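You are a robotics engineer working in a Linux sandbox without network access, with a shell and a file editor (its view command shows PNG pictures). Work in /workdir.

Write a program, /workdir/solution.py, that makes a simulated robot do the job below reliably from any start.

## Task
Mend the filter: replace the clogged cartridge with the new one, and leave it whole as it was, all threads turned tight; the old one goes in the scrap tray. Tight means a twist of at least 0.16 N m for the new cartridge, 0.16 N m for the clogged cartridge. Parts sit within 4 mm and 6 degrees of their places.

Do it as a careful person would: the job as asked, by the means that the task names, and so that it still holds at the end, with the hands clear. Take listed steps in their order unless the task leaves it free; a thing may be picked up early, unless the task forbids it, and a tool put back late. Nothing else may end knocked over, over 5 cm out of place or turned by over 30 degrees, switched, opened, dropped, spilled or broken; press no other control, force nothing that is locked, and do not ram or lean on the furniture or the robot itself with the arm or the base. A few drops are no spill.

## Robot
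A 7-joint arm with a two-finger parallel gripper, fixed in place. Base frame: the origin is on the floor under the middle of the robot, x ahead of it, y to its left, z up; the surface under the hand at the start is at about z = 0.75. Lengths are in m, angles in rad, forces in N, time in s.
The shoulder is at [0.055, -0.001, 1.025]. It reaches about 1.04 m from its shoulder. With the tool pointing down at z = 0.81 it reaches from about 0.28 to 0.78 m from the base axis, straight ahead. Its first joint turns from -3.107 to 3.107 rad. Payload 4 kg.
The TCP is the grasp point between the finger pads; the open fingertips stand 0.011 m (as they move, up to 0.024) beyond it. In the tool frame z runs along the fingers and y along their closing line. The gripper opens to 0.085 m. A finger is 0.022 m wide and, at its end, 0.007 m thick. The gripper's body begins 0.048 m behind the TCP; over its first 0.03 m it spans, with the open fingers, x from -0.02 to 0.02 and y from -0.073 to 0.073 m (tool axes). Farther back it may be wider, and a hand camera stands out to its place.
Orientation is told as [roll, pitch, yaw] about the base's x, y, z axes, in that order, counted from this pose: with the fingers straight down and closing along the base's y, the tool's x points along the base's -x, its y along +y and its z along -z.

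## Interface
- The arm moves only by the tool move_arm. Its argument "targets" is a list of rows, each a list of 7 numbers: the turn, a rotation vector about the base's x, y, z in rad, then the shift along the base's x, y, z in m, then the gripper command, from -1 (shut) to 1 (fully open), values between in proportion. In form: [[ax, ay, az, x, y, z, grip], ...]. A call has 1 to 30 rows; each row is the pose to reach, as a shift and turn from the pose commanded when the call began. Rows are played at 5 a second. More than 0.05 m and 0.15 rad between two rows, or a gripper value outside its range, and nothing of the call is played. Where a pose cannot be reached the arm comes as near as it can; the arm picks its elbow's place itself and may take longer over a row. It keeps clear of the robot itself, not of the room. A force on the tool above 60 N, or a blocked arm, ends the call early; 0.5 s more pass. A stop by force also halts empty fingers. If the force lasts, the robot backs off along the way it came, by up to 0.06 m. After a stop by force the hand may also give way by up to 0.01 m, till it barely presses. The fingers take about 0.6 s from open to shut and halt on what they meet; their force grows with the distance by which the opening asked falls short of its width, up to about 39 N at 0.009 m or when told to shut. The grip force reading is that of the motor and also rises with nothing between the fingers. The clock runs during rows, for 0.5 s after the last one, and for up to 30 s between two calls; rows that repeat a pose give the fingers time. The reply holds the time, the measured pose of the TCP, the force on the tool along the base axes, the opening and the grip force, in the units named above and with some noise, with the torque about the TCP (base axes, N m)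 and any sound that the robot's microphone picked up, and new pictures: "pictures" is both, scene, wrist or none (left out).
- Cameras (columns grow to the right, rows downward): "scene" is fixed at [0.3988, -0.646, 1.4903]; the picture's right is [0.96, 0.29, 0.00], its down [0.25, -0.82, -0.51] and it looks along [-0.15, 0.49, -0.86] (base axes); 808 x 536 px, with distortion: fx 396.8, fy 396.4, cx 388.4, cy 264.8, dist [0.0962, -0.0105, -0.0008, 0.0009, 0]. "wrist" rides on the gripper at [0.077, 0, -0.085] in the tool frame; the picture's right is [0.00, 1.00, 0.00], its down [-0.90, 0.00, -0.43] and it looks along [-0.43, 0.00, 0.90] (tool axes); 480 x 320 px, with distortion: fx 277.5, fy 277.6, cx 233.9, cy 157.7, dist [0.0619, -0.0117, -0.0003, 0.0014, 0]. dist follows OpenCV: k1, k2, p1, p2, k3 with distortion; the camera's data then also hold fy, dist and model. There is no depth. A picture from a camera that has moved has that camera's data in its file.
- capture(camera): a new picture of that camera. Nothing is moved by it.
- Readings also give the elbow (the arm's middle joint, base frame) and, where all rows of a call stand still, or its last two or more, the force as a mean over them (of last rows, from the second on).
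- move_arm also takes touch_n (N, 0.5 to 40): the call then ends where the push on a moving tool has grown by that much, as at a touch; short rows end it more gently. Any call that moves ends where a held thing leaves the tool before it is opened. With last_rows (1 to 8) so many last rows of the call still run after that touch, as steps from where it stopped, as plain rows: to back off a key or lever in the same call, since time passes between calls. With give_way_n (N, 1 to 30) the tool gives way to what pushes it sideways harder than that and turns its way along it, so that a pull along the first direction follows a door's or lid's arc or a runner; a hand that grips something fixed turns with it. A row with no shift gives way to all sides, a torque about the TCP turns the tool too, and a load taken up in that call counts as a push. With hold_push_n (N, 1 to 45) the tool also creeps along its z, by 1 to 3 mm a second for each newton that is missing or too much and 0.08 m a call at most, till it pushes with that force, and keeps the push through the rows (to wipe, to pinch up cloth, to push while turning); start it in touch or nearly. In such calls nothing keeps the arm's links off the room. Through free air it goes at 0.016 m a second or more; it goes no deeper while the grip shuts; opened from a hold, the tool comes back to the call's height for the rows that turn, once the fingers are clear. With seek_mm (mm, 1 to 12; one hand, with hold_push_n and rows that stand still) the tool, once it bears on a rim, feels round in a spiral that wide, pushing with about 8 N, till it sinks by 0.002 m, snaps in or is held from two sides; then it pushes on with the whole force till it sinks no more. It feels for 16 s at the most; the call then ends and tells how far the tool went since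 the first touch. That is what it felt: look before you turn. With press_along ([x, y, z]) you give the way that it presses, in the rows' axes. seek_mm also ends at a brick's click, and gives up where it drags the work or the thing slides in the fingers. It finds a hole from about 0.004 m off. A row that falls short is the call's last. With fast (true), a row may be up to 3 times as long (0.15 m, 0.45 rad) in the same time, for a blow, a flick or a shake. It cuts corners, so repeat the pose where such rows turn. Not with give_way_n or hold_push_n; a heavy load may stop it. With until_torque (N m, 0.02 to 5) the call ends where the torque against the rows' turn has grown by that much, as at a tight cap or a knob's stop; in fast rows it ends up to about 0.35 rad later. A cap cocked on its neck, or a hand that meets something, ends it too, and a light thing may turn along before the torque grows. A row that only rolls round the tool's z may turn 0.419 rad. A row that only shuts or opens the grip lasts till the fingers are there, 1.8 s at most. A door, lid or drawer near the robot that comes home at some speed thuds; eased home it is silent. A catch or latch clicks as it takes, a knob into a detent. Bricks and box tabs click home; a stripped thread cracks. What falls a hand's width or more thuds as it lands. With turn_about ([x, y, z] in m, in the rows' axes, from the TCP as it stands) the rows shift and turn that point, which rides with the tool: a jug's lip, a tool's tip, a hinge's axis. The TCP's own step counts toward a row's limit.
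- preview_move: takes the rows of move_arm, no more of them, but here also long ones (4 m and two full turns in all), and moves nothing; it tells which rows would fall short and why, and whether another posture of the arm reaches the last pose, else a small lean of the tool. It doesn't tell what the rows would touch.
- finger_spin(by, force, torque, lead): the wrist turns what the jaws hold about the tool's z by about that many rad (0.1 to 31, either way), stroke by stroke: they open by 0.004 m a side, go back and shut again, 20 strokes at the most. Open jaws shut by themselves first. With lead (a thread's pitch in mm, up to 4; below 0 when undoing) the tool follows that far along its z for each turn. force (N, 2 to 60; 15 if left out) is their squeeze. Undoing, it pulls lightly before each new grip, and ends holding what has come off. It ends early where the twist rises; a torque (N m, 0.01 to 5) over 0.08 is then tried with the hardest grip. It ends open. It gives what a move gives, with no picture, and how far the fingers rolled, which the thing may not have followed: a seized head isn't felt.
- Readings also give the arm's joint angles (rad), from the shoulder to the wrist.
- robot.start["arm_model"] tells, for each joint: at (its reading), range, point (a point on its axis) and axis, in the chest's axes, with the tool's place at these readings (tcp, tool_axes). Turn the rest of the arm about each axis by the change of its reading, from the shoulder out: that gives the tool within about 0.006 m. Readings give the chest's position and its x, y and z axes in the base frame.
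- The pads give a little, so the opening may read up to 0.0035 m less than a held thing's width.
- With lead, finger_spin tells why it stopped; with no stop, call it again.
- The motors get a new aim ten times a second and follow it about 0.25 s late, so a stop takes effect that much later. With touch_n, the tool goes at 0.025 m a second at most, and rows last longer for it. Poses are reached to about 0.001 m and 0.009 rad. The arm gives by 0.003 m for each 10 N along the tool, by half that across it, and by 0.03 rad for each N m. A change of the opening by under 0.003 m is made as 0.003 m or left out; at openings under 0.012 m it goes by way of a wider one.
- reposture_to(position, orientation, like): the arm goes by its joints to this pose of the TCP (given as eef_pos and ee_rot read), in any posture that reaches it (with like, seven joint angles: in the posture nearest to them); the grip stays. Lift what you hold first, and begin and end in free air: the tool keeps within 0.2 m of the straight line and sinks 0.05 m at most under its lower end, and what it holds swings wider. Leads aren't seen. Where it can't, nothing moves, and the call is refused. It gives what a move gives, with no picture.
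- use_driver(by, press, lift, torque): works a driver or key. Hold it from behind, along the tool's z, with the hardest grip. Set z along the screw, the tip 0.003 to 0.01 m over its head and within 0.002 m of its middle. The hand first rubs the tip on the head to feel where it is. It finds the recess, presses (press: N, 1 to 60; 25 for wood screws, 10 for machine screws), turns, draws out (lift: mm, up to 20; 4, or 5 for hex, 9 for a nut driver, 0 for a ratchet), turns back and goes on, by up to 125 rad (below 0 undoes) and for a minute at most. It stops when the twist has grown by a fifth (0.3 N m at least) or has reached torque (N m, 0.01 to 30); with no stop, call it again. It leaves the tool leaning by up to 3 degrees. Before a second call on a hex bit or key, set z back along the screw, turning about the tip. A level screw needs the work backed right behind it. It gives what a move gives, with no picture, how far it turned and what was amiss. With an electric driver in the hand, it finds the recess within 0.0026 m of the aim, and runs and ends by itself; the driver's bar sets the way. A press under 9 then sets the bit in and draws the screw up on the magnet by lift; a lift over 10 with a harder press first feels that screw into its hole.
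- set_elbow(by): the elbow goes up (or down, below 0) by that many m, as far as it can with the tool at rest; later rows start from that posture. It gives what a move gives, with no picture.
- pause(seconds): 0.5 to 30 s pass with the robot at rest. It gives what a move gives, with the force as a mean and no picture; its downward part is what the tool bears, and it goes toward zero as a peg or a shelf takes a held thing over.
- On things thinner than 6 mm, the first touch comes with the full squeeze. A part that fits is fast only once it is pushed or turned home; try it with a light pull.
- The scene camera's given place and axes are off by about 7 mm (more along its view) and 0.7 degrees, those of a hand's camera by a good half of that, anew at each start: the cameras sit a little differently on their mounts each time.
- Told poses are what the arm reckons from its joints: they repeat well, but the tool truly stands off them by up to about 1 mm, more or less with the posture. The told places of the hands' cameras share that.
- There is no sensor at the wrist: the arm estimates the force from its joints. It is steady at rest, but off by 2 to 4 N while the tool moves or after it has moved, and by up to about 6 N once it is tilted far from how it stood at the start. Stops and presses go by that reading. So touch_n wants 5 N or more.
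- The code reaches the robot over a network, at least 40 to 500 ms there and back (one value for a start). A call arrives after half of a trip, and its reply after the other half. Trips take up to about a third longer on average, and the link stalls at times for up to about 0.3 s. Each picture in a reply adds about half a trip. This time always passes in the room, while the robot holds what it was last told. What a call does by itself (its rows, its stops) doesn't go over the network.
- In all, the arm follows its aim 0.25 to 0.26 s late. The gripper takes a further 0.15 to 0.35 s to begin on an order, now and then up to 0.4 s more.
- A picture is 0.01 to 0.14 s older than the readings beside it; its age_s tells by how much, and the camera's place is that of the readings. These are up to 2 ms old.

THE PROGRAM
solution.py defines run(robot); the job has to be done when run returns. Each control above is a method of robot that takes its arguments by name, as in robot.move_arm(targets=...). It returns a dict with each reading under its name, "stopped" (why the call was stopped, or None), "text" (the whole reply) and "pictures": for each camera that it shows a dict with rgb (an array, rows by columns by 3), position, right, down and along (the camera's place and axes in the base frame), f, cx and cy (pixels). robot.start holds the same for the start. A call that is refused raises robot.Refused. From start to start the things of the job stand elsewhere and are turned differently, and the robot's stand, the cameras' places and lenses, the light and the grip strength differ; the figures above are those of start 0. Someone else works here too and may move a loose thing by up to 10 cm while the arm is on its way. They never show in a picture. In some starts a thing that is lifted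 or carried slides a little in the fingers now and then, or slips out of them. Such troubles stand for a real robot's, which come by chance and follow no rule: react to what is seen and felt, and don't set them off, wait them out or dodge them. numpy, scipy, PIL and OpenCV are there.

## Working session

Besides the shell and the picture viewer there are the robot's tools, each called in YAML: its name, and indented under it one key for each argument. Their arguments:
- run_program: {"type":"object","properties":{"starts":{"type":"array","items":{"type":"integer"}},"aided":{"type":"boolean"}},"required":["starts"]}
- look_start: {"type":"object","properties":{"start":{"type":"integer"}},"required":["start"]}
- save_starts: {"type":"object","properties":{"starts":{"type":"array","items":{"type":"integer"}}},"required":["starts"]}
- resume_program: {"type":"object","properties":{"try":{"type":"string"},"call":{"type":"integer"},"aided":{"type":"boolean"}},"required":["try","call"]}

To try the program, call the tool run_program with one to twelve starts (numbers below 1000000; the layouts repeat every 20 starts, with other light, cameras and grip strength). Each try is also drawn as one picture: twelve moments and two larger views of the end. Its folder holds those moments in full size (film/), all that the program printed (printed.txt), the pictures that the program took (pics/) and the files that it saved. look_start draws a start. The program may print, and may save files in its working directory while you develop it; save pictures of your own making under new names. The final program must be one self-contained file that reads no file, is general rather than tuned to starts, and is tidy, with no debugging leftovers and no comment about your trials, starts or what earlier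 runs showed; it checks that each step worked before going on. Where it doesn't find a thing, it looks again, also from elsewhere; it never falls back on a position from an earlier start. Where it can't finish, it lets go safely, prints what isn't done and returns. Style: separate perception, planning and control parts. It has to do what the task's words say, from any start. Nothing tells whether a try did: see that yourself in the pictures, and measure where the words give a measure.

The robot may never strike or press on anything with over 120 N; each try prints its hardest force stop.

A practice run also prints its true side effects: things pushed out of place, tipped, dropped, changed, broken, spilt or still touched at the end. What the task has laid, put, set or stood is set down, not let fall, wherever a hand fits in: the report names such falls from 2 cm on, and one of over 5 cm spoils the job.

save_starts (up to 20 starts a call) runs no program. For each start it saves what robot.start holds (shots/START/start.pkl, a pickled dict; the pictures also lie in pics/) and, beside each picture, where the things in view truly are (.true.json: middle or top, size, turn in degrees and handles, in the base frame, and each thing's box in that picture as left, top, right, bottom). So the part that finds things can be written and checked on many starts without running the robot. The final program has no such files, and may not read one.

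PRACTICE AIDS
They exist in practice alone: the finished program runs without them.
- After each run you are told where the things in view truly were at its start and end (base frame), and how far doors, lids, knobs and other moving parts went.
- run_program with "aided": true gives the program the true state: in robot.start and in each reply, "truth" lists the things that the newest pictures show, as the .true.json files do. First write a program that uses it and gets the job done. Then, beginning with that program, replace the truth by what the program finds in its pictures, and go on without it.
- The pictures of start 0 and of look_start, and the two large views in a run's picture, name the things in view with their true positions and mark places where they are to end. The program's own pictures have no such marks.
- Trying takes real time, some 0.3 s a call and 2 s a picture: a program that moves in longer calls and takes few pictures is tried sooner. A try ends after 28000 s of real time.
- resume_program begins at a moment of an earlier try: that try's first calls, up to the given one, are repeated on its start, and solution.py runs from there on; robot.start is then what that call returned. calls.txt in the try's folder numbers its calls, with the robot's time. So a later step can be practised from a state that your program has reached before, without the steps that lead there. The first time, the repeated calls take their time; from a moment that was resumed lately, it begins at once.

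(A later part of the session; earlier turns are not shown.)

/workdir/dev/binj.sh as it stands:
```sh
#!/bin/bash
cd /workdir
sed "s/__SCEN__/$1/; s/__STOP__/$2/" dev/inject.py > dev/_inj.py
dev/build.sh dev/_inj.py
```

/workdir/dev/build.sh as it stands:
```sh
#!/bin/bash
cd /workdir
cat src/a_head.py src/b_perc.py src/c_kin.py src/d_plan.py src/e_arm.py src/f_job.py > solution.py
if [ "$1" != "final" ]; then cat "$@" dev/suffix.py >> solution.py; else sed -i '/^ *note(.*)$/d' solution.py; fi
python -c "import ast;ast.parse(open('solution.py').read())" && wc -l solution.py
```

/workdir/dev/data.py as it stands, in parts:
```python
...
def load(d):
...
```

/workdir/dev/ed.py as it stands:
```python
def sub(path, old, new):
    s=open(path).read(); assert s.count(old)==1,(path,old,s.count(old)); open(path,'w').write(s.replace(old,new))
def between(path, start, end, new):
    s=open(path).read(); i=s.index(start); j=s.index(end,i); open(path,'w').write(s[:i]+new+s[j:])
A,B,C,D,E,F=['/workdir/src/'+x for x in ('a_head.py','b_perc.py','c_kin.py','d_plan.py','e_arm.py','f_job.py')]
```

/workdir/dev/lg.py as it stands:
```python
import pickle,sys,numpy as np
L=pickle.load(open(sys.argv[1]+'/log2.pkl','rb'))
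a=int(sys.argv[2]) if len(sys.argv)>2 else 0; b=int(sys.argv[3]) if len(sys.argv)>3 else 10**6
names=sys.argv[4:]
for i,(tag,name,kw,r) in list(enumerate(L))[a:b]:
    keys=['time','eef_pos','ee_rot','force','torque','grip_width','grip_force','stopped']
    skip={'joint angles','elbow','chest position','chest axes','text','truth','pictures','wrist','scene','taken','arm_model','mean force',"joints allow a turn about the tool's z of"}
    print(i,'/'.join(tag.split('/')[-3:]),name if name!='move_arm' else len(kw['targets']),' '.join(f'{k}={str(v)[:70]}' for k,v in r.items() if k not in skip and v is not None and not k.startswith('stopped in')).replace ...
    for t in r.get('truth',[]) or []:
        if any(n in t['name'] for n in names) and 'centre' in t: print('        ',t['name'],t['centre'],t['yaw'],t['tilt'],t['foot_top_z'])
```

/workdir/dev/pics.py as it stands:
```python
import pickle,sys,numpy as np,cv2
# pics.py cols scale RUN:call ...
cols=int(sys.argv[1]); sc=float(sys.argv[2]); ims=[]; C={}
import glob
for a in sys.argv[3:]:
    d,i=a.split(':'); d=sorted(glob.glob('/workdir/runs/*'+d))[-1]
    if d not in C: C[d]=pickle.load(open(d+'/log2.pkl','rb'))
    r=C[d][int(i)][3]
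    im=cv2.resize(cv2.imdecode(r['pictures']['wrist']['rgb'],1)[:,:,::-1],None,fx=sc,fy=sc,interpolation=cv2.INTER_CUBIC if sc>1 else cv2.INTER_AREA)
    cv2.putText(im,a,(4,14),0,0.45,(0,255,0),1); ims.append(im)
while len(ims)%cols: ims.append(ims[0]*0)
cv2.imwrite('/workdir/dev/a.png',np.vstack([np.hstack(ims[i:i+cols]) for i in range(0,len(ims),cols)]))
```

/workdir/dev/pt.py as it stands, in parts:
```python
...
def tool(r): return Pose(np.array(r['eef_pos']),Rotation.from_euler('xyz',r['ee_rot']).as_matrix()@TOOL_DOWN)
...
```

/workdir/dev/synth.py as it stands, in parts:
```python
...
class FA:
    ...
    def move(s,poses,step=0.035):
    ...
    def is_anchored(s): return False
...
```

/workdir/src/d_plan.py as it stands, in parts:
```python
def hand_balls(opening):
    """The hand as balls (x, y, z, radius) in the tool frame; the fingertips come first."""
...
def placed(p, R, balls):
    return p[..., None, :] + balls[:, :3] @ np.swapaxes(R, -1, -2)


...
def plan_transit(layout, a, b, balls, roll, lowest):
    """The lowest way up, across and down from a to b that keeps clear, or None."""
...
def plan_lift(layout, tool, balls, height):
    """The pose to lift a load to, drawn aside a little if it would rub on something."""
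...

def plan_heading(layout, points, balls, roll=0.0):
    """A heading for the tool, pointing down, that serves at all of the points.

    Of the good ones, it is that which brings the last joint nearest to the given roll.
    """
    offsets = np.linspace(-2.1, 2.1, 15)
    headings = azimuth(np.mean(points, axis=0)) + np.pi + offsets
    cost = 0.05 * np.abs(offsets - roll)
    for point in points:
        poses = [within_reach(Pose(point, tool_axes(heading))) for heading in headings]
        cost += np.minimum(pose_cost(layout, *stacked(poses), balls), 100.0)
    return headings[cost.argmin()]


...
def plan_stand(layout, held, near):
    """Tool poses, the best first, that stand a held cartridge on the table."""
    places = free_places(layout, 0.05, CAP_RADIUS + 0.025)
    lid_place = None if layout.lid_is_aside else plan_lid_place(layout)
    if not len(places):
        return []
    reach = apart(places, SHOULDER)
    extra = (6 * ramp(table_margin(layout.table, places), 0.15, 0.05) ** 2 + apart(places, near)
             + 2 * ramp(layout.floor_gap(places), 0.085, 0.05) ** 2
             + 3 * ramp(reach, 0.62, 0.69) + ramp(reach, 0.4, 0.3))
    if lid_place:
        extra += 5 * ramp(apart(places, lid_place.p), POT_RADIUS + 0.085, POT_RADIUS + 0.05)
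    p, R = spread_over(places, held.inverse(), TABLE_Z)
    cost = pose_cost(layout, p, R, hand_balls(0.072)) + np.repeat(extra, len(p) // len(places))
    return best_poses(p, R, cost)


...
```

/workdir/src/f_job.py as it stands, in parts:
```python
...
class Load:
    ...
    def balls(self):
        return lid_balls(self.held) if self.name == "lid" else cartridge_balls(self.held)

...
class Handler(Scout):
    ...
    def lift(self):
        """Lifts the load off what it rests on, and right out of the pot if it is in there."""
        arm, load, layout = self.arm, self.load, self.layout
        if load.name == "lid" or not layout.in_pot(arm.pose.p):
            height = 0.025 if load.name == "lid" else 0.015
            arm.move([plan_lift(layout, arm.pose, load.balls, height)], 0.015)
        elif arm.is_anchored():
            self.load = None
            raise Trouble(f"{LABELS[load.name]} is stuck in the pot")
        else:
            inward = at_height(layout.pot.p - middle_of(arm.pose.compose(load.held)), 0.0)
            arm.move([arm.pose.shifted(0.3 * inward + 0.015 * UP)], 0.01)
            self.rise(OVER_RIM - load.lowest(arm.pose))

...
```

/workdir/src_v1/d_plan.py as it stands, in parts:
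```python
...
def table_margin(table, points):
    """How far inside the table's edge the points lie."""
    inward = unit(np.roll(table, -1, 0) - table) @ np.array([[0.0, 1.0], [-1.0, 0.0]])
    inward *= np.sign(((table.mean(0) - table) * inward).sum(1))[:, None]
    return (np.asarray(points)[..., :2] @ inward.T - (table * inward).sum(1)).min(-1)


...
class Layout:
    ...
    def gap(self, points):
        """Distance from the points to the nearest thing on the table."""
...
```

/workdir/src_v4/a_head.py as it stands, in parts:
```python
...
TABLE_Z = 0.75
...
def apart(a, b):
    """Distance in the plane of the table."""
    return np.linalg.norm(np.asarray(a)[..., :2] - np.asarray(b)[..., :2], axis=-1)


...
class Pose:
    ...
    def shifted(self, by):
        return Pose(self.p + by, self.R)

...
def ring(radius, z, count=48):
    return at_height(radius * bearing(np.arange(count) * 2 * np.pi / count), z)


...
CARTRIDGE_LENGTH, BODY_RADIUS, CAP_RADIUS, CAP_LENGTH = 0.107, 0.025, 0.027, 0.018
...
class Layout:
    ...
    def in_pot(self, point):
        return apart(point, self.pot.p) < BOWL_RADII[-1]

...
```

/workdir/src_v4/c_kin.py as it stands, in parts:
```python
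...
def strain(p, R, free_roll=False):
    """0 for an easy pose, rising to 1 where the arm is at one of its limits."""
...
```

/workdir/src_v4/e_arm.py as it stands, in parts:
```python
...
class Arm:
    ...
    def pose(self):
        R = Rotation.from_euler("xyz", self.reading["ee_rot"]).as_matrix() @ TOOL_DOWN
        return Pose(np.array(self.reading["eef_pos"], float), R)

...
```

```bash
cd /workdir && sed -i 's/extra = (6 \* ramp(table_margin(layout.table, places), 0.15, 0.05)/extra = (4 * ramp(table_margin(layout.table, places), 0.14, 0.05)/' src/d_plan.py && python dev/synth.py 0 160 0.7 && cp src/c_kin.py /tmp/c1.py && cp src/d_plan.py /tmp/d1.py && cp src/f_job.py /tmp/f1.py && python - <<'E'
exec(open('/workdir/dev/ed.py').read())
import os
P=C if 'def plan_heading' in open(C).read() else D
sub(P,'''def plan_heading(''','''def plan_inward(layout, tool, balls):
    """The pose at the same height that has a load well inside the table's edge, if it can be."""
    shifts = np.vstack([np.zeros((1, 3))] + [ring(r, 0.0, 16) for r in (0.03, 0.06, 0.09, 0.12)])
    p = tool.p + shifts[:, None] * np.linspace(0.25, 1.0, 4)[:, None]
    R = np.broadcast_to(tool.R, p.shape + (3,))
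    gaps = (layout.gap(placed(p, R, balls)) - balls[:, 3]).min((1, 2))
    able = (gaps >= min(gaps[0], 0.03)) & (strain(p, R).max(1) <= max(strain(tool.p, tool.R), 0.8))
    gain = np.minimum(table_margin(layout.table, p[:, -1]), 0.18) - np.linalg.norm(shifts, axis=1) / 2
    return tool.shifted(shifts[np.where(able, gain, -np.inf).argmax()])


def plan_heading(''')
sub(F,'''            arm.move([plan_lift(layout, arm.pose, load.balls, height)], 0.015)
''','''            lifted = plan_lift(layout, arm.pose, load.balls, height)
            arm.move([lifted] if load.name=='lid' else [lifted, plan_inward(layout, lifted, np.vstack([hand_balls(arm.width), load.balls]))], 0.015)
''')
E
python dev/synth.py 0 160 0.7
```

```text
Counter({'ok': 160})
picks Counter({2: 104, 3: 56}) rolls 0 cost>8 0 margin pct [ 93.9 119.  138.5] expo 0.0726 len 1.83
gap reach | lid margin gap reach | cost
[[ 52.2 385.   51.   27.9 355.5   0. ]
 [ 65.3 455.8  76.3  32.4 363.2   0. ]
 [ 81.3 604.7 110.8  39.8 479.2   0. ]
 [100.9 666.  234.2  44.4 598.8   0.5]
 [134.8 686.9 315.4  46.1 612.8   0.5]]
Counter({'ok': 160})
picks Counter({2: 104, 3: 56}) rolls 0 cost>8 0 margin pct [ 93.9 119.  139. ] expo 0.0563 len 1.81
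gap reach | lid margin gap reach | cost
[[ 52.2 385.   51.   27.9 355.5   0. ]
 [ 65.3 455.8  76.3  32.4 363.2   0. ]
 [ 81.3 605.1 110.8  39.8 479.2   0. ]
 [103.4 666.  234.2  44.4 598.8   0.5]
 [134.8 686.9 315.4  46.1 612.8   0.5]]
```

```bash
cd /workdir && python - <<'E'
exec(open('/workdir/dev/ed.py').read())
P=C if 'def plan_heading' in open(C).read() else D
between(P,'def plan_inward','def plan_heading','''def plan_inward(layout, tool, balls):
    """The pose at the same height that has a load as well inside the table as room allows."""
    shifts = np.vstack([np.zeros((1, 3))] + [ring(r, 0.0, 16) for r in (0.03, 0.06, 0.09, 0.12)])
    p = tool.p + shifts[:, None] * np.linspace(0.25, 1.0, 4)[:, None]
    R = np.broadcast_to(tool.R, p.shape + (3,))
    space = (layout.gap(placed(p, R, balls)) - balls[:, 3]).min((1, 2))
    effort = strain(p, R).max(1)
    able = (space >= min(space[0], 0.03)) & (effort <= max(effort[0], 0.8))
    gain = np.minimum(table_margin(layout.table, p[:, -1]), 0.18) - apart(p[:, -1], tool.p) / 2
    return tool.shifted(shifts[np.where(able, gain, -np.inf).argmax()])


''')
between(F,'''        """Lifts the load off what it rests on''','''        elif arm.is_anchored():''','''        """Lifts the load off what it rests on, and right out of the pot if it is in there.

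        A cartridge from the table is drawn away from the edge while it is still low.
        """
        arm, load, layout = self.arm, self.load, self.layout
        if load.name == "lid":
            arm.move([plan_lift(layout, arm.pose, load.balls, 0.025)], 0.015)
        elif not layout.in_pot(arm.pose.p):
            lifted = plan_lift(layout, arm.pose, load.balls, 0.015)
            arm.move([lifted, plan_inward(layout, lifted, self.balls)], 0.015)
''')
between(F,'''    def way_to(self, goal):''','''    def restore_posture''','''    @property
    def balls(self):
        """The hand with its load."""
        return np.vstack([hand_balls(self.arm.width)] + ([self.load.balls] if self.load else []))

    def way_to(self, goal):
        lowest = TABLE_Z if self.load else TABLE_Z + CARTRIDGE_LENGTH + 0.04
        return plan_transit(self.layout, self.arm.pose, goal, self.balls, self.arm.roll, lowest)

''')
E
awk 'length>100' src/*.py; grep -n "def plan_stand" -A 16 src/[cd]_*.py | cut -d- -f3- ; python dev/synth.py 640 760 1.7; dev/build.sh /dev/null
```

```text
    note('held', *[f[0] for f in fits], pose.p - expected.p, **{'lid' if shape is LID_SHAPE else 'cart' if shape[-1][0] == NEW else 'old': pose})
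src/d_plan.py:262:def plan_stand(layout, held, near):
    """Tool poses, the best first, that stand a held cartridge on the table."""
    places = free_places(layout, 0.05, CAP_RADIUS + 0.025)
    lid_place = None if layout.lid_is_aside else plan_lid_place(layout)
    if not len(places):
        return []
    reach = apart(places, SHOULDER)
    extra = (4 * ramp(table_margin(layout.table, places), 0.14, 0.05) ** 2 + apart(places, near)
             + 2 * ramp(layout.floor_gap(places), 0.085, 0.05) ** 2
             + 3 * ramp(reach, 0.62, 0.69) + ramp(reach, 0.4, 0.3))
    if lid_place:
        extra += 5 * ramp(apart(places, lid_place.p), POT_RADIUS + 0.085, POT_RADIUS + 0.05)
    p, R = spread_over(places, held.inverse(), TABLE_Z)
    cost = pose_cost(layout, p, R, hand_balls(0.072)) + np.repeat(extra, len(p) // len(places))
    return best_poses(p, R, cost)


Counter({'ok': 118, 'stand: there is no clear way for the arm': 1, 'old: out of reach': 1})
(660, 'stand: there is no clear way for the arm', 697, 1, 0, np.float64(9.8))
(758, 'old: out of reach', 855, 2, 0, np.float64(3.0))
picks Counter({2: 67, 3: 51}) rolls 0 cost>8 0 margin pct [ 96.  123.2 150. ] expo 0.0520 len 1.68
gap reach | lid margin gap reach | cost
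[[ 52.6 419.8  46.1  17.4 331.2   0. ]
 [ 67.4 473.5  68.1  30.6 362.8   0. ]
 [ 82.  603.9 112.2  39.8 470.6   0. ]
 [111.1 638.5 283.4  44.2 598.6   0.3]
 [132.9 687.2 311.3  46.1 631.5   0.6]]
2180 solution.py
```

run_program:
  starts: [401,403,404,407,413,414,416,418,419,412,415,402]
  aided: true

```text
start 401: the program ran to its end; ended at 544 s after 135 calls; force stops 0; side effects: none; picture: runs/056_start401/film.png
truly, at the start (base frame, m): clay filter pot middle [0.421, -0.49, 0.82], turned -142.0 degrees; clay filter lid middle [0.421, -0.49, 0.908], turned -142.0 degrees; new cartridge middle [0.279, -0.831, 0.776], turned -179.0 degrees; scrap tray top [0.189, -0.548, 0.754], turned -141.0 degrees
truly, at the end (base frame, m): clay filter pot middle [0.421, -0.489, 0.82], turned -142.0 degrees; clay filter lid middle [0.421, -0.489, 0.908], turned -142.0 degrees; clogged cartridge middle [0.191, -0.549, 0.807], turned 61.0 degrees; scrap tray top [0.189, -0.548, 0.754], turned -141.0 degrees; scrap tray middle [0.189, -0.548, 0.767], turned -141.0 degrees; leaflet middle [0.682, -0.706, 0.883], turned -128.0 degrees
Done.

start 403: the program ran to its end; ended at 517 s after 133 calls; force stops 0; side effects: none; picture: runs/056_start403/film.png
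truly, at the start (base frame, m): clay filter pot middle [0.349, -0.485, 0.82], turned -146.0 degrees; clay filter lid middle [0.349, -0.485, 0.908], turned -146.0 degrees; new cartridge middle [0.281, -0.696, 0.776], turned -148.0 degrees; scrap tray top [0.135, -0.598, 0.754], turned -144.0 degrees; scrap tray middle [0.135, -0.598, 0.767], turned -144.0 degrees
truly, at the end (base frame, m): clay filter pot middle [0.348, -0.484, 0.82], turned -147.0 degrees; clay filter lid middle [0.348, -0.484, 0.908], turned -147.0 degrees; clogged cartridge middle [0.136, -0.599, 0.807], turned 72.0 degrees; scrap tray top [0.135, -0.598, 0.754], turned -144.0 degrees; scrap tray middle [0.135, -0.598, 0.767], turned -144.0 degrees; leaflet middle [0.624, -0.636, 0.883], turned -135.0 degrees
Done.

start 404: the program ran to its end; ended at 591 s after 175 calls; force stops 0; side effects: none; picture: runs/056_start404/film.png
truly, at the start (base frame, m): clay filter pot middle [0.247, -0.523, 0.82], turned 161.0 degrees; clay filter lid middle [0.247, -0.523, 0.908], turned 161.0 degrees; new cartridge middle [0.183, -0.764, 0.776], turned 103.0 degrees; scrap tray top [0.006, -0.622, 0.754], turned -134.0 degrees; scrap tray middle [0.006, -0.622, 0.767], turned -134.0 degrees
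truly, at the end (base frame, m): clay filter pot middle [0.25, -0.524, 0.82], turned 157.0 degrees; clay filter lid middle [0.251, -0.524, 0.908], turned 161.0 degrees; clogged cartridge middle [0.005, -0.621, 0.807], turned 22.0 degrees; scrap tray top [0.006, -0.622, 0.754], turned -134.0 degrees; leaflet middle [0.537, -0.659, 0.883], turned -139.0 degrees; scrap tray middle [0.006, -0.622, 0.767], turned -134.0 degrees
TROUBLE 25 a part has slipped out of the fingers
TROUBLE 110 a part has slipped out of the fingers
Done.

start 407: the program ran to its end; ended at 753 s after 225 calls; force stops 0; side effects: none; picture: runs/056_start407/film.png
truly, at the start (base frame, m): clay filter pot middle [0.255, -0.589, 0.82], turned 165.0 degrees; clay filter lid middle [0.255, -0.589, 0.908], turned 165.0 degrees; new cartridge middle [0.005, -0.759, 0.776], turned -32.0 degrees; scrap tray top [0.011, -0.563, 0.754], turned 163.0 degrees; scrap tray middle [0.011, -0.563, 0.767], turned 163.0 degrees
truly, at the end (base frame, m): clay filter pot middle [0.254, -0.588, 0.82], turned 164.0 degrees; clay filter lid middle [0.255, -0.588, 0.908], turned 164.0 degrees; clogged cartridge middle [0.012, -0.566, 0.807], turned 35.0 degrees; scrap tray top [0.011, -0.563, 0.754], turned 163.0 degrees; leaflet middle [0.361, -0.882, 0.883], turned 178.0 degrees; scrap tray middle [0.011, -0.563, 0.767], turned 163.0 degrees
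TROUBLE 88 a part has slipped out of the fingers
TROUBLE 133 the tray is not where it was seen
Done.

start 413: the program ran to its end; ended at 522 s after 132 calls; force stops 0; side effects: none; picture: runs/056_start413/film.png
truly, at the start (base frame, m): clay filter pot middle [0.343, -0.446, 0.82], turned -112.0 degrees; clay filter lid middle [0.343, -0.446, 0.908], turned -112.0 degrees; new cartridge middle [0.228, -0.682, 0.776], turned 0.0 degrees; scrap tray top [0.107, -0.554, 0.754], turned -112.0 degrees
truly, at the end (base frame, m): clay filter pot middle [0.342, -0.445, 0.82], turned -112.0 degrees; clay filter lid middle [0.342, -0.446, 0.908], turned -112.0 degrees; clogged cartridge middle [0.108, -0.553, 0.807], turned 104.0 degrees; scrap tray top [0.107, -0.554, 0.754], turned -112.0 degrees; leaflet middle [0.595, -0.585, 0.883], turned -137.0 degrees; scrap tray middle [0.107, -0.554, 0.767], turned -112.0 degrees
Done.

start 414: the program ran to its end; ended at 606 s after 148 calls; force stops 0; side effects: none; picture: runs/056_start414/film.png
truly, at the start (base frame, m): clay filter pot middle [0.546, 0.413, 0.82], turned -81.0 degrees; clay filter lid middle [0.546, 0.413, 0.908], turned -81.0 degrees; new cartridge middle [0.879, 0.306, 0.776], turned -25.0 degrees; scrap tray top [0.696, 0.177, 0.754], turned -140.0 degrees
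truly, at the end (base frame, m): clay filter pot middle [0.545, 0.413, 0.82], turned -81.0 degrees; clay filter lid middle [0.545, 0.414, 0.908], turned -81.0 degrees; clogged cartridge middle [0.696, 0.179, 0.807], turned 115.0 degrees; scrap tray top [0.695, 0.177, 0.754], turned -140.0 degrees; scrap tray middle [0.695, 0.177, 0.767], turned -140.0 degrees; leaflet middle [0.822, 0.645, 0.883], turned -41.0 degrees
Done.

start 416: the program ran to its end; ended at 507 s after 130 calls; force stops 0; side effects: none; picture: runs/056_start416/film.png
truly, at the start (base frame, m): clay filter pot middle [0.423, -0.416, 0.82], turned 173.0 degrees; clay filter lid middle [0.423, -0.416, 0.908], turned 173.0 degrees; new cartridge middle [0.271, -0.778, 0.776], turned 70.0 degrees; scrap tray top [0.216, -0.608, 0.754], turned -172.0 degrees
truly, at the end (base frame, m): clay filter pot middle [0.423, -0.416, 0.82], turned 173.0 degrees; clay filter lid middle [0.423, -0.416, 0.908], turned 173.0 degrees; clogged cartridge middle [0.218, -0.609, 0.807], turned 28.0 degrees; scrap tray top [0.216, -0.608, 0.754], turned -172.0 degrees; scrap tray middle [0.216, -0.608, 0.767], turned -172.0 degrees; leaflet middle [0.553, -0.749, 0.883], turned -137.0 degrees
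Done.

start 418: the program ran to its end; ended at 539 s after 130 calls; force stops 0; side effects: none; picture: runs/056_start418/film.png
truly, at the start (base frame, m): clay filter pot middle [0.41, -0.504, 0.82], turned -158.0 degrees; clay filter lid middle [0.41, -0.504, 0.908], turned -158.0 degrees; new cartridge middle [0.313, -0.759, 0.776], turned 9.0 degrees; scrap tray top [0.195, -0.635, 0.754], turned -150.0 degrees; scrap tray middle [0.195, -0.635, 0.767], turned -150.0 degrees
truly, at the end (base frame, m): clay filter lid middle [0.408, -0.503, 0.908], turned -158.0 degrees; clogged cartridge middle [0.195, -0.636, 0.807], turned 57.0 degrees; scrap tray top [0.195, -0.635, 0.754], turned -150.0 degrees; leaflet middle [0.609, -0.745, 0.883], turned -126.0 degrees; scrap tray middle [0.195, -0.635, 0.767], turned -150.0 degrees
Done.

start 419: the program ran to its end; ended at 560 s after 135 calls; force stops 0; side effects: none; picture: runs/056_start419/film.png
truly, at the start (base frame, m): clay filter pot middle [0.309, -0.432, 0.82], turned -129.0 degrees; clay filter lid middle [0.309, -0.432, 0.908], turned -129.0 degrees; new cartridge middle [0.191, -0.769, 0.776], turned 151.0 degrees; scrap tray top [0.118, -0.56, 0.754], turned 158.0 degrees
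truly, at the end (base frame, m): clay filter pot middle [0.31, -0.433, 0.82], turned -129.0 degrees; clay filter lid middle [0.309, -0.433, 0.908], turned -129.0 degrees; clogged cartridge middle [0.12, -0.56, 0.807], turned 89.0 degrees; scrap tray top [0.118, -0.56, 0.754], turned 158.0 degrees; scrap tray middle [0.118, -0.56, 0.767], turned 158.0 degrees
Done.

start 412: the program ran to its end; ended at 537 s after 146 calls; force stops 0; side effects: none; picture: runs/056_start412/film.png
truly, at the start (base frame, m): clay filter pot middle [0.37, -0.506, 0.82], turned -158.0 degrees; clay filter lid middle [0.37, -0.506, 0.908], turned -158.0 degrees; new cartridge middle [0.255, -0.706, 0.776], turned -122.0 degrees; scrap tray top [0.077, -0.538, 0.754], turned -132.0 degrees; scrap tray middle [0.077, -0.538, 0.767], turned -132.0 degrees
truly, at the end (base frame, m): clay filter pot middle [0.37, -0.506, 0.82], turned -158.0 degrees; clay filter lid middle [0.37, -0.507, 0.908], turned -156.0 degrees; clogged cartridge middle [0.079, -0.538, 0.807], turned 36.0 degrees; scrap tray top [0.077, -0.538, 0.754], turned -132.0 degrees; leaflet middle [0.636, -0.642, 0.883], turned -127.0 degrees; scrap tray middle [0.077, -0.538, 0.767], turned -132.0 degrees
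Done.

start 415: the program ran to its end; ended at 537 s after 134 calls; force stops 0; side effects: none; picture: runs/056_start415/film.png
truly, at the start (base frame, m): clay filter pot middle [0.269, -0.51, 0.82], turned -169.0 degrees; clay filter lid middle [0.269, -0.51, 0.908], turned -169.0 degrees; new cartridge middle [0.133, -0.748, 0.776], turned 53.0 degrees; scrap tray top [-0.004, -0.595, 0.754], turned -122.0 degrees; scrap tray middle [-0.004, -0.595, 0.767], turned -122.0 degrees
truly, at the end (base frame, m): clay filter pot middle [0.269, -0.509, 0.82], turned -169.0 degrees; clay filter lid middle [0.27, -0.51, 0.908], turned -168.0 degrees; clogged cartridge middle [-0.002, -0.595, 0.807], turned 41.0 degrees; scrap tray top [-0.004, -0.595, 0.754], turned -122.0 degrees; leaflet middle [0.52, -0.628, 0.883], turned -136.0 degrees; scrap tray middle [-0.004, -0.595, 0.767], turned -122.0 degrees
Done.

start 402: the program ran to its end; ended at 525 s after 130 calls; force stops 0; side effects: none; picture: runs/056_start402/film.png
truly, at the start (base frame, m): clay filter pot middle [0.598, -0.196, 0.82], turned -140.0 degrees; clay filter lid middle [0.598, -0.196, 0.908], turned -140.0 degrees; new cartridge middle [0.629, -0.488, 0.776], turned 174.0 degrees; scrap tray top [0.449, -0.486, 0.754], turned -83.0 degrees
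truly, at the end (base frame, m): clay filter pot middle [0.599, -0.196, 0.82], turned -140.0 degrees; clay filter lid middle [0.6, -0.196, 0.908], turned -139.0 degrees; clogged cartridge middle [0.45, -0.484, 0.807], turned 72.0 degrees; scrap tray top [0.449, -0.486, 0.754], turned -83.0 degrees; leaflet middle [0.882, -0.162, 0.883], turned -98.0 degrees; scrap tray middle [0.449, -0.486, 0.767], turned -83.0 degrees
Done.
```

```bash
cd /workdir && cat > dev/t49.py <<'E'
import pickle,sys,numpy as np
L=pickle.load(open('runs/'+sys.argv[1]+'/log2.pkl','rb')); last={}
for i,(tag,name,kw,r) in enumerate(L):
    for t in r.get('truth') or []:
        if 'centre' in t and any(n in t['name'] for n in sys.argv[2:]):
            c=np.array(t['centre'])
            if t['name'] not in last or np.linalg.norm(c-last[t['name']])>0.0016:
                last[t['name']]=c; print(i,'/'.join(tag.split('/')[-4:]),t['name'],t['centre'],t['yaw'],t['tilt'])
E
python dev/t49.py 056_start404 leaflet pot; python dev/lg.py runs/056_start404 23 27 new | cut -c1-200;  python dev/lg.py runs/056_start404 109 111 clog | cut -c1-200; echo; awk '$1>=120 && $1<=150' runs/056_start407/notes.txt | grep -v "held" | cut -c1-150 | head -30
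```

```text
0 start clay filter pot [0.247, -0.523, 0.82] 161.0 0
12 attempt/survey/look_from/move leaflet [0.532, -0.661, 0.883] -139.0 0
42 stand_new_up/pick_up/take/set_opening leaflet [0.537, -0.659, 0.883] -139.0 0
141 attempt/fit_new/start_thread/is_anchored clay filter pot [0.246, -0.519, 0.82] 161.0 0
143 attempt/fit_new/tighten/spin clay filter pot [0.25, -0.524, 0.82] 157.0 0
23 pick_up/lift/move 6 time=49.8 p=[0.2015,-0.7349,0.7997] r=[-0.311,0.543,1.656] f=[-1.1,2.2,-2.0] t=[-0.25,-0.19,-0.04] gwidth=0.0493 gf=36.3
         new cartridge [0.205, -0.742, 0.791] 120.0 92 [0.762, 0.82]
24 put_aside/check_load/look capture 
         new cartridge [0.205, -0.742, 0.791] 120.0 92 [0.762, 0.82]
25 set_down/travel/move 30 stopped=stopped in row 5: the held thing left the tool; the commanded pose is  time=51.4 p=[0.2015,-0.7345,0.8551] r=[-0.311,0.545,1.656] f=[-1.1,1.2,2.5] t=[0.19,-0.02,0.02
         new cartridge [0.29, -0.731, 0.776] -156.0 92 [0.738, 0.814]
26 attempt/recover/withdraw 6 time=53.2 p=[0.1838,-0.7112,0.8959] r=[-0.311,0.545,1.656] f=[-0.4,1.6,0.2] t=[-0.14,-0.02,-0.05] gwidth=0.0167 gf=0.0
         new cartridge [0.29, -0.731, 0.776] -156.0 92 [0.738, 0.813]
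109 pick_up/lift/move 5 time=344.0 p=[0.4077,-0.5401,0.8503] r=[0.002,0.0,-2.934] f=[-0.4,2.7,-1.7] t=[-0.34,-0.13,-0.04] gwidth=0.0493 gf=35.6
110 hover/travel/move 29 stopped=stopped in row 6: the held thing left the tool; the commanded pose is  time=345.6 p=[0.4071,-0.5395,0.9198] r=[0.0,0.001,-2.934] f=[0.1,1.7,1.3] t=[-0.22,0.02,-0.04] g

120 tray 0 tray_err[2.1,2.0]
120 tray 0
120 tray 0
123 tray 0 tray_err[2.1,2.0]
123 tray 0
123 tray 0
125 tray 0 tray_err[2.1,2.0]
125 tray 0
125 tray 0
131 down -0.00186
133 TROUBLE the tray is not where it was seen 
139 elbow [-0.297, 0.859, 0.262, 1.36, 0.689, 1.6, -2.307] None
147 tray 0.862
148 elbow [-0.913, 0.136, 0.951, 1.388, -0.204, 1.082, 0.173] None
150 round 0.924 pot_err[-0.6,1.2]
150 cartridge 0 3 old_err[-1.2,-150.1,21.5] tilt 0/0
150 grasp 0.54 0 0.085
```

```bash
cd /workdir && python dev/lg.py runs/056_start404 35 45 new | cut -c1-210; awk '$1>=27 && $1<=45' runs/056_start404/notes.txt | cut -c1-120;  awk '$1>=88 && $1<=119' runs/056_start407/notes.txt | grep -v "held" | cut -c1-120 | head -24; python dev/pics.py 3 0.9 056_start404:39 056_start407:117 056_start407:120
```

```text
35 look_around/travel/move 11 time=69.2 p=[0.0033,-0.531,1.2165] r=[-0.003,0.597,1.473] f=[-0.8,1.2,1.3] t=[0.01,-0.31,0.07] gwidth=0.0853 gf=0.0
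         new cartridge [0.29, -0.731, 0.776] -156.0 92 [0.738, 0.813]
36 locate/look_around/look capture 
         new cartridge [0.29, -0.731, 0.776] -156.0 92 [0.738, 0.813]
37 stand_new_up/pick_up/set_opening 3 time=72.6 p=[0.0033,-0.5309,1.2165] r=[-0.003,0.597,1.473] f=[-0.8,1.3,1.3] t=[-0.01,-0.29,0.08] gwidth=0.0765 gf=0.2
         new cartridge [0.29, -0.731, 0.776] -156.0 92 [0.738, 0.813]
38 pick_up/travel/move 19 time=77.0 p=[0.2406,-0.7057,0.8453] r=[-0.444,0.522,1.943] f=[-0.4,1.0,1.6] t=[0.22,-0.03,-0.03] gwidth=0.0765 gf=0.1
         new cartridge [0.29, -0.731, 0.776] -156.0 92 [0.738, 0.813]
39 stand_new_up/pick_up/look capture 
         new cartridge [0.29, -0.731, 0.776] -156.0 92 [0.738, 0.813]
40 pick_up/take/move 5 time=79.0 p=[0.2606,-0.7142,0.8179] r=[-0.444,0.522,1.943] f=[-1.8,0.3,0.2] t=[-0.08,-0.29,0.12] gwidth=0.0765 gf=0.1
         new cartridge [0.29, -0.731, 0.776] -156.0 92 [0.738, 0.813]
41 pick_up/take/feel_towards 12 time=82.0 p=[0.2828,-0.724,0.787] r=[-0.444,0.522,1.943] f=[-1.1,0.3,2.0] t=[0.05,-0.06,0.1] gwidth=0.0765 gf=0.1
         new cartridge [0.29, -0.731, 0.776] -156.0 92 [0.738, 0.813]
42 pick_up/take/set_opening 3 time=84.2 p=[0.2829,-0.7249,0.7889] r=[-0.443,0.529,1.942] f=[-3.4,-0.5,4.8] t=[0.04,0.07,0.06] gwidth=0.0496 gf=36.6
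         new cartridge [0.292, -0.73, 0.776] -145.0 92 [0.738, 0.814]
43 pick_up/lift/move 5 time=85.8 p=[0.2663,-0.7338,0.8023] r=[-0.447,0.525,1.944] f=[-1.2,2.8,-0.7] t=[-0.21,-0.09,-0.15] gwidth=0.0496 gf=36.7
         new cartridge [0.276, -0.739, 0.789] -145.0 92 [0.751, 0.827]
44 put_aside/check_load/look capture 
         new cartridge [0.276, -0.739, 0.789] -145.0 92 [0.751, 0.827]
36 tray 0.898
36 cartridge 1.47 4 cart_err[-0.3,-0.1,0.0] tilt 92/92
36 grasp 2.96 59.5 0.0756
39 cartridge 1.58 5 cart_err[0.5,0.8,0.0] tilt 92/92
41 take 0.000844
44 held 0.854 0.834 0.78 0.866 [-0.2,-0.2,-3.3] cart_err[0.5,1.3,-0.3] tilt 91/92
88 TROUBLE a part has slipped out of the fingers 
94 round 0.929 pot_err[-1.0,1.1]
94 cartridge 0.531 5 old_err[-32.8,-10.6,-28.5] tilt 11/55
102 tray 0.867
102 cartridge 0 11 old_err[-293.2,-496.9,-57.0] tilt 92/55
102 cartridge 1.45 12 old_err[-0.1,-2.5,-8.7] tilt 64/55
104 round 0.901 pot_err[-1.0,1.2]
107 round 1 pot_err[-0.8,1.4]
107 cartridge 0 11 old_err[-294.5,-498.0,-57.0] tilt 92/55
107 cartridge 1.41 13 old_err[-1.5,0.4,-0.3] tilt 56/55
107 grasp 1.95 60.6 0.064
110 cartridge 0 6 old_err[34.6,83.8,-29.5] tilt 0/55
110 cartridge 1.48 13 old_err[-1.9,0.4,-1.4] tilt 56/55
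112 take 0.000752
114 pull False [0.2,-0.2,11.7] [-1.1, 0.0, -1.5]
118 tray 0 tray_err[2.1,2.0]
118 tray 0
118 tray 0Traceback (most recent call last):
  File "/workdir/dev/pics.py", line 9, in <module>
    im=cv2.resize(cv2.imdecode(r['pictures']['wrist']['rgb'],1)[:,:,::-1],None,fx=sc,fy=sc,interpolation=cv2.INTER_CUBIC if sc>1 else cv2.INTER_AREA)
                               ~~~~~~~~~~~~~^^^^^^^^^
KeyError: 'wrist'
```

View /workdir/dev/a.png

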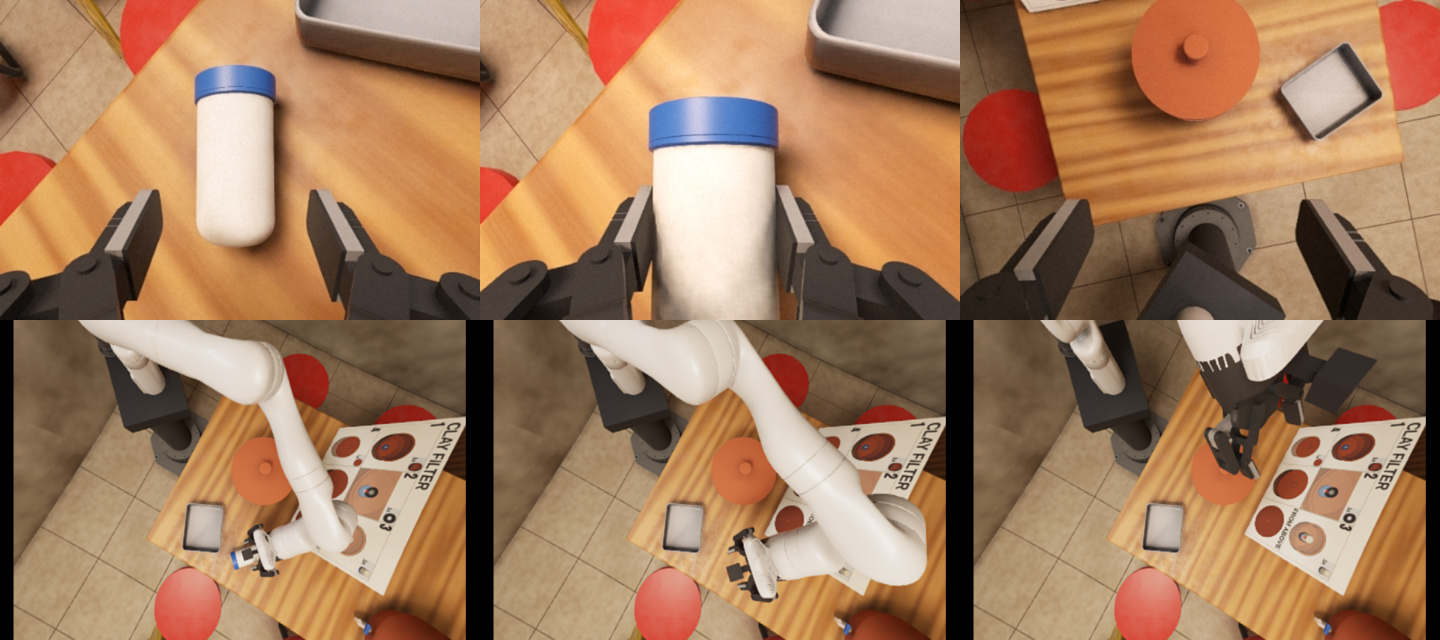

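```bash
cd /workdir && dev/binj.sh "['old_tray','new_carry','side']" False
```

```text
2234 solution.py
```

run_program:
  starts: [421,423,426,429,431,438]
  aided: true

```text
start 421: the program ran to its end; ended at 694 s after 205 calls; force stops 0; side effects: cf old was dropped, not set down; picture: runs/057_start421/film.png
truly, at the start (base frame, m): clay filter pot middle [0.421, -0.49, 0.82], turned -142.0 degrees; clay filter lid middle [0.421, -0.49, 0.908], turned -142.0 degrees; new cartridge middle [0.279, -0.831, 0.776], turned -179.0 degrees; scrap tray top [0.189, -0.548, 0.754], turned -141.0 degrees; scrap tray middle [0.189, -0.548, 0.767], turned -141.0 degrees
truly, at the end (base frame, m): clay filter pot middle [0.42, -0.489, 0.82], turned -142.0 degrees; clay filter lid middle [0.421, -0.488, 0.908], turned -145.0 degrees; clogged cartridge middle [0.2, -0.558, 0.807], turned 66.0 degrees; scrap tray top [0.199, -0.558, 0.754], turned -140.0 degrees; scrap tray middle [0.199, -0.558, 0.767], turned -140.0 degrees; leaflet middle [0.682, -0.706, 0.883], turned -128.0 degrees
TROUBLE 68 a part has slipped out of the fingers
INJECT old_tray 102 [ 0.195 -0.543  0.923] [0.006 0.002 0.   ]
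TROUBLE 102 injected
Done.

start 423: the program ran to its end; ended at 594 s after 152 calls; force stops 0; side effects: none; picture: runs/057_start423/film.png
truly, at the start (base frame, m): clay filter pot middle [0.349, -0.485, 0.82], turned -146.0 degrees; clay filter lid middle [0.349, -0.485, 0.908], turned -146.0 degrees; new cartridge middle [0.281, -0.696, 0.776], turned -148.0 degrees; scrap tray top [0.135, -0.598, 0.754], turned -144.0 degrees
truly, at the end (base frame, m): clay filter pot middle [0.349, -0.485, 0.82], turned -146.0 degrees; clay filter lid middle [0.349, -0.485, 0.908], turned -149.0 degrees; clogged cartridge middle [0.136, -0.597, 0.807], turned 72.0 degrees; scrap tray top [0.135, -0.598, 0.754], turned -144.0 degrees; scrap tray middle [0.135, -0.598, 0.767], turned -144.0 degrees; leaflet middle [0.626, -0.637, 0.883], turned -134.0 degrees
INJECT side 26 [ 0.378 -0.609  0.992] [0. 0. 0.]
TROUBLE 26 injected
Done.

start 426: the program ran to its end; ended at 563 s after 154 calls; force stops 0; side effects: none; picture: runs/057_start426/film.png
truly, at the start (base frame, m): clay filter pot middle [0.371, -0.398, 0.82], turned -149.0 degrees; clay filter lid middle [0.371, -0.398, 0.908], turned -149.0 degrees; new cartridge middle [0.206, -0.663, 0.776], turned -85.0 degrees; scrap tray top [0.069, -0.487, 0.754], turned -160.0 degrees
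truly, at the end (base frame, m): clay filter pot middle [0.371, -0.398, 0.82], turned -149.0 degrees; clay filter lid middle [0.371, -0.399, 0.908], turned -149.0 degrees; clogged cartridge middle [0.07, -0.489, 0.807], turned 56.0 degrees; scrap tray top [0.069, -0.487, 0.754], turned -160.0 degrees; leaflet middle [0.526, -0.649, 0.883], turned -133.0 degrees; scrap tray middle [0.069, -0.487, 0.767], turned -160.0 degrees
INJECT side 26 [ 0.244 -0.619  0.801] [0. 0. 0.]
TROUBLE 26 injected
Done.

start 429: the program ran to its end; ended at 512 s after 140 calls; force stops 0; side effects: none; picture: runs/057_start429/film.png
truly, at the start (base frame, m): clay filter pot middle [0.347, -0.421, 0.82], turned 179.0 degrees; clay filter lid middle [0.347, -0.421, 0.908], turned 179.0 degrees; new cartridge middle [0.219, -0.68, 0.776], turned -2.0 degrees; scrap tray top [0.088, -0.518, 0.754], turned -157.0 degrees
truly, at the end (base frame, m): clay filter pot middle [0.347, -0.421, 0.82], turned 179.0 degrees; clay filter lid middle [0.347, -0.421, 0.908], turned 179.0 degrees; clogged cartridge middle [0.089, -0.513, 0.807], turned 31.0 degrees; scrap tray top [0.088, -0.518, 0.754], turned -157.0 degrees; scrap tray middle [0.088, -0.518, 0.767], turned -157.0 degrees; leaflet middle [0.623, -0.63, 0.883], turned -135.0 degrees
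INJECT side 26 [ 0.257 -0.594  0.828] [0. 0. 0.]
TROUBLE 26 injected
Done.

start 431: the program ran to its end; ended at 621 s after 177 calls; force stops 0; side effects: none; picture: runs/057_start431/film.png
truly, at the start (base frame, m): clay filter pot middle [0.247, -0.379, 0.82], turned -133.0 degrees; clay filter lid middle [0.247, -0.379, 0.908], turned -133.0 degrees; new cartridge middle [0.148, -0.68, 0.776], turned 131.0 degrees; scrap tray top [0.068, -0.515, 0.754], turned -147.0 degrees; scrap tray middle [0.068, -0.515, 0.767], turned -147.0 degrees
truly, at the end (base frame, m): clay filter pot middle [0.247, -0.379, 0.82], turned -133.0 degrees; clay filter lid middle [0.248, -0.38, 0.908], turned -136.0 degrees; clogged cartridge middle [0.069, -0.517, 0.807], turned 84.0 degrees; scrap tray top [0.068, -0.515, 0.754], turned -147.0 degrees; scrap tray middle [0.068, -0.515, 0.767], turned -147.0 degrees
INJECT new_carry 92 [ 0.208 -0.6    0.911] [0. 0. 0.]
TROUBLE 92 injected
TROUBLE 149 a part has slipped out of the fingers
Done.

start 438: the program ran to its end; ended at 745 s after 225 calls; force stops 0; side effects: none; picture: runs/057_start438/film.png
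truly, at the start (base frame, m): clay filter pot middle [0.41, -0.504, 0.82], turned -158.0 degrees; clay filter lid middle [0.41, -0.504, 0.908], turned -158.0 degrees; new cartridge middle [0.313, -0.759, 0.776], turned 9.0 degrees; scrap tray top [0.195, -0.635, 0.754], turned -150.0 degrees
truly, at the end (base frame, m): clay filter pot middle [0.41, -0.504, 0.82], turned -158.0 degrees; clay filter lid middle [0.411, -0.504, 0.908], turned -160.0 degrees; clogged cartridge middle [0.198, -0.644, 0.807], turned -132.0 degrees; scrap tray top [0.196, -0.644, 0.754], turned -152.0 degrees; leaflet middle [0.609, -0.745, 0.883], turned -126.0 degrees; scrap tray middle [0.196, -0.644, 0.767], turned -152.0 degrees
INJECT side 26 [ 0.282 -0.63   0.952] [0. 0. 0.]
TROUBLE 26 injected
TROUBLE 108 a part has slipped out of the fingers
TROUBLE 149 a part has slipped out of the fingers
Done.
```

```bash
cd /workdir && cp -r src src_v5 && dev/build.sh final; grep -n "note\|CALLS\|TROUBLE\|INJECT\|truth\|open(\|pickle" solution.py; awk 'length>100' solution.py; python -c "import solution; print('ok')"; cp solution.py final_v2.py; diff final_v1.py final_v2.py | grep -c '^[<>]'
```

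```text
2104 solution.py
ok
46
```

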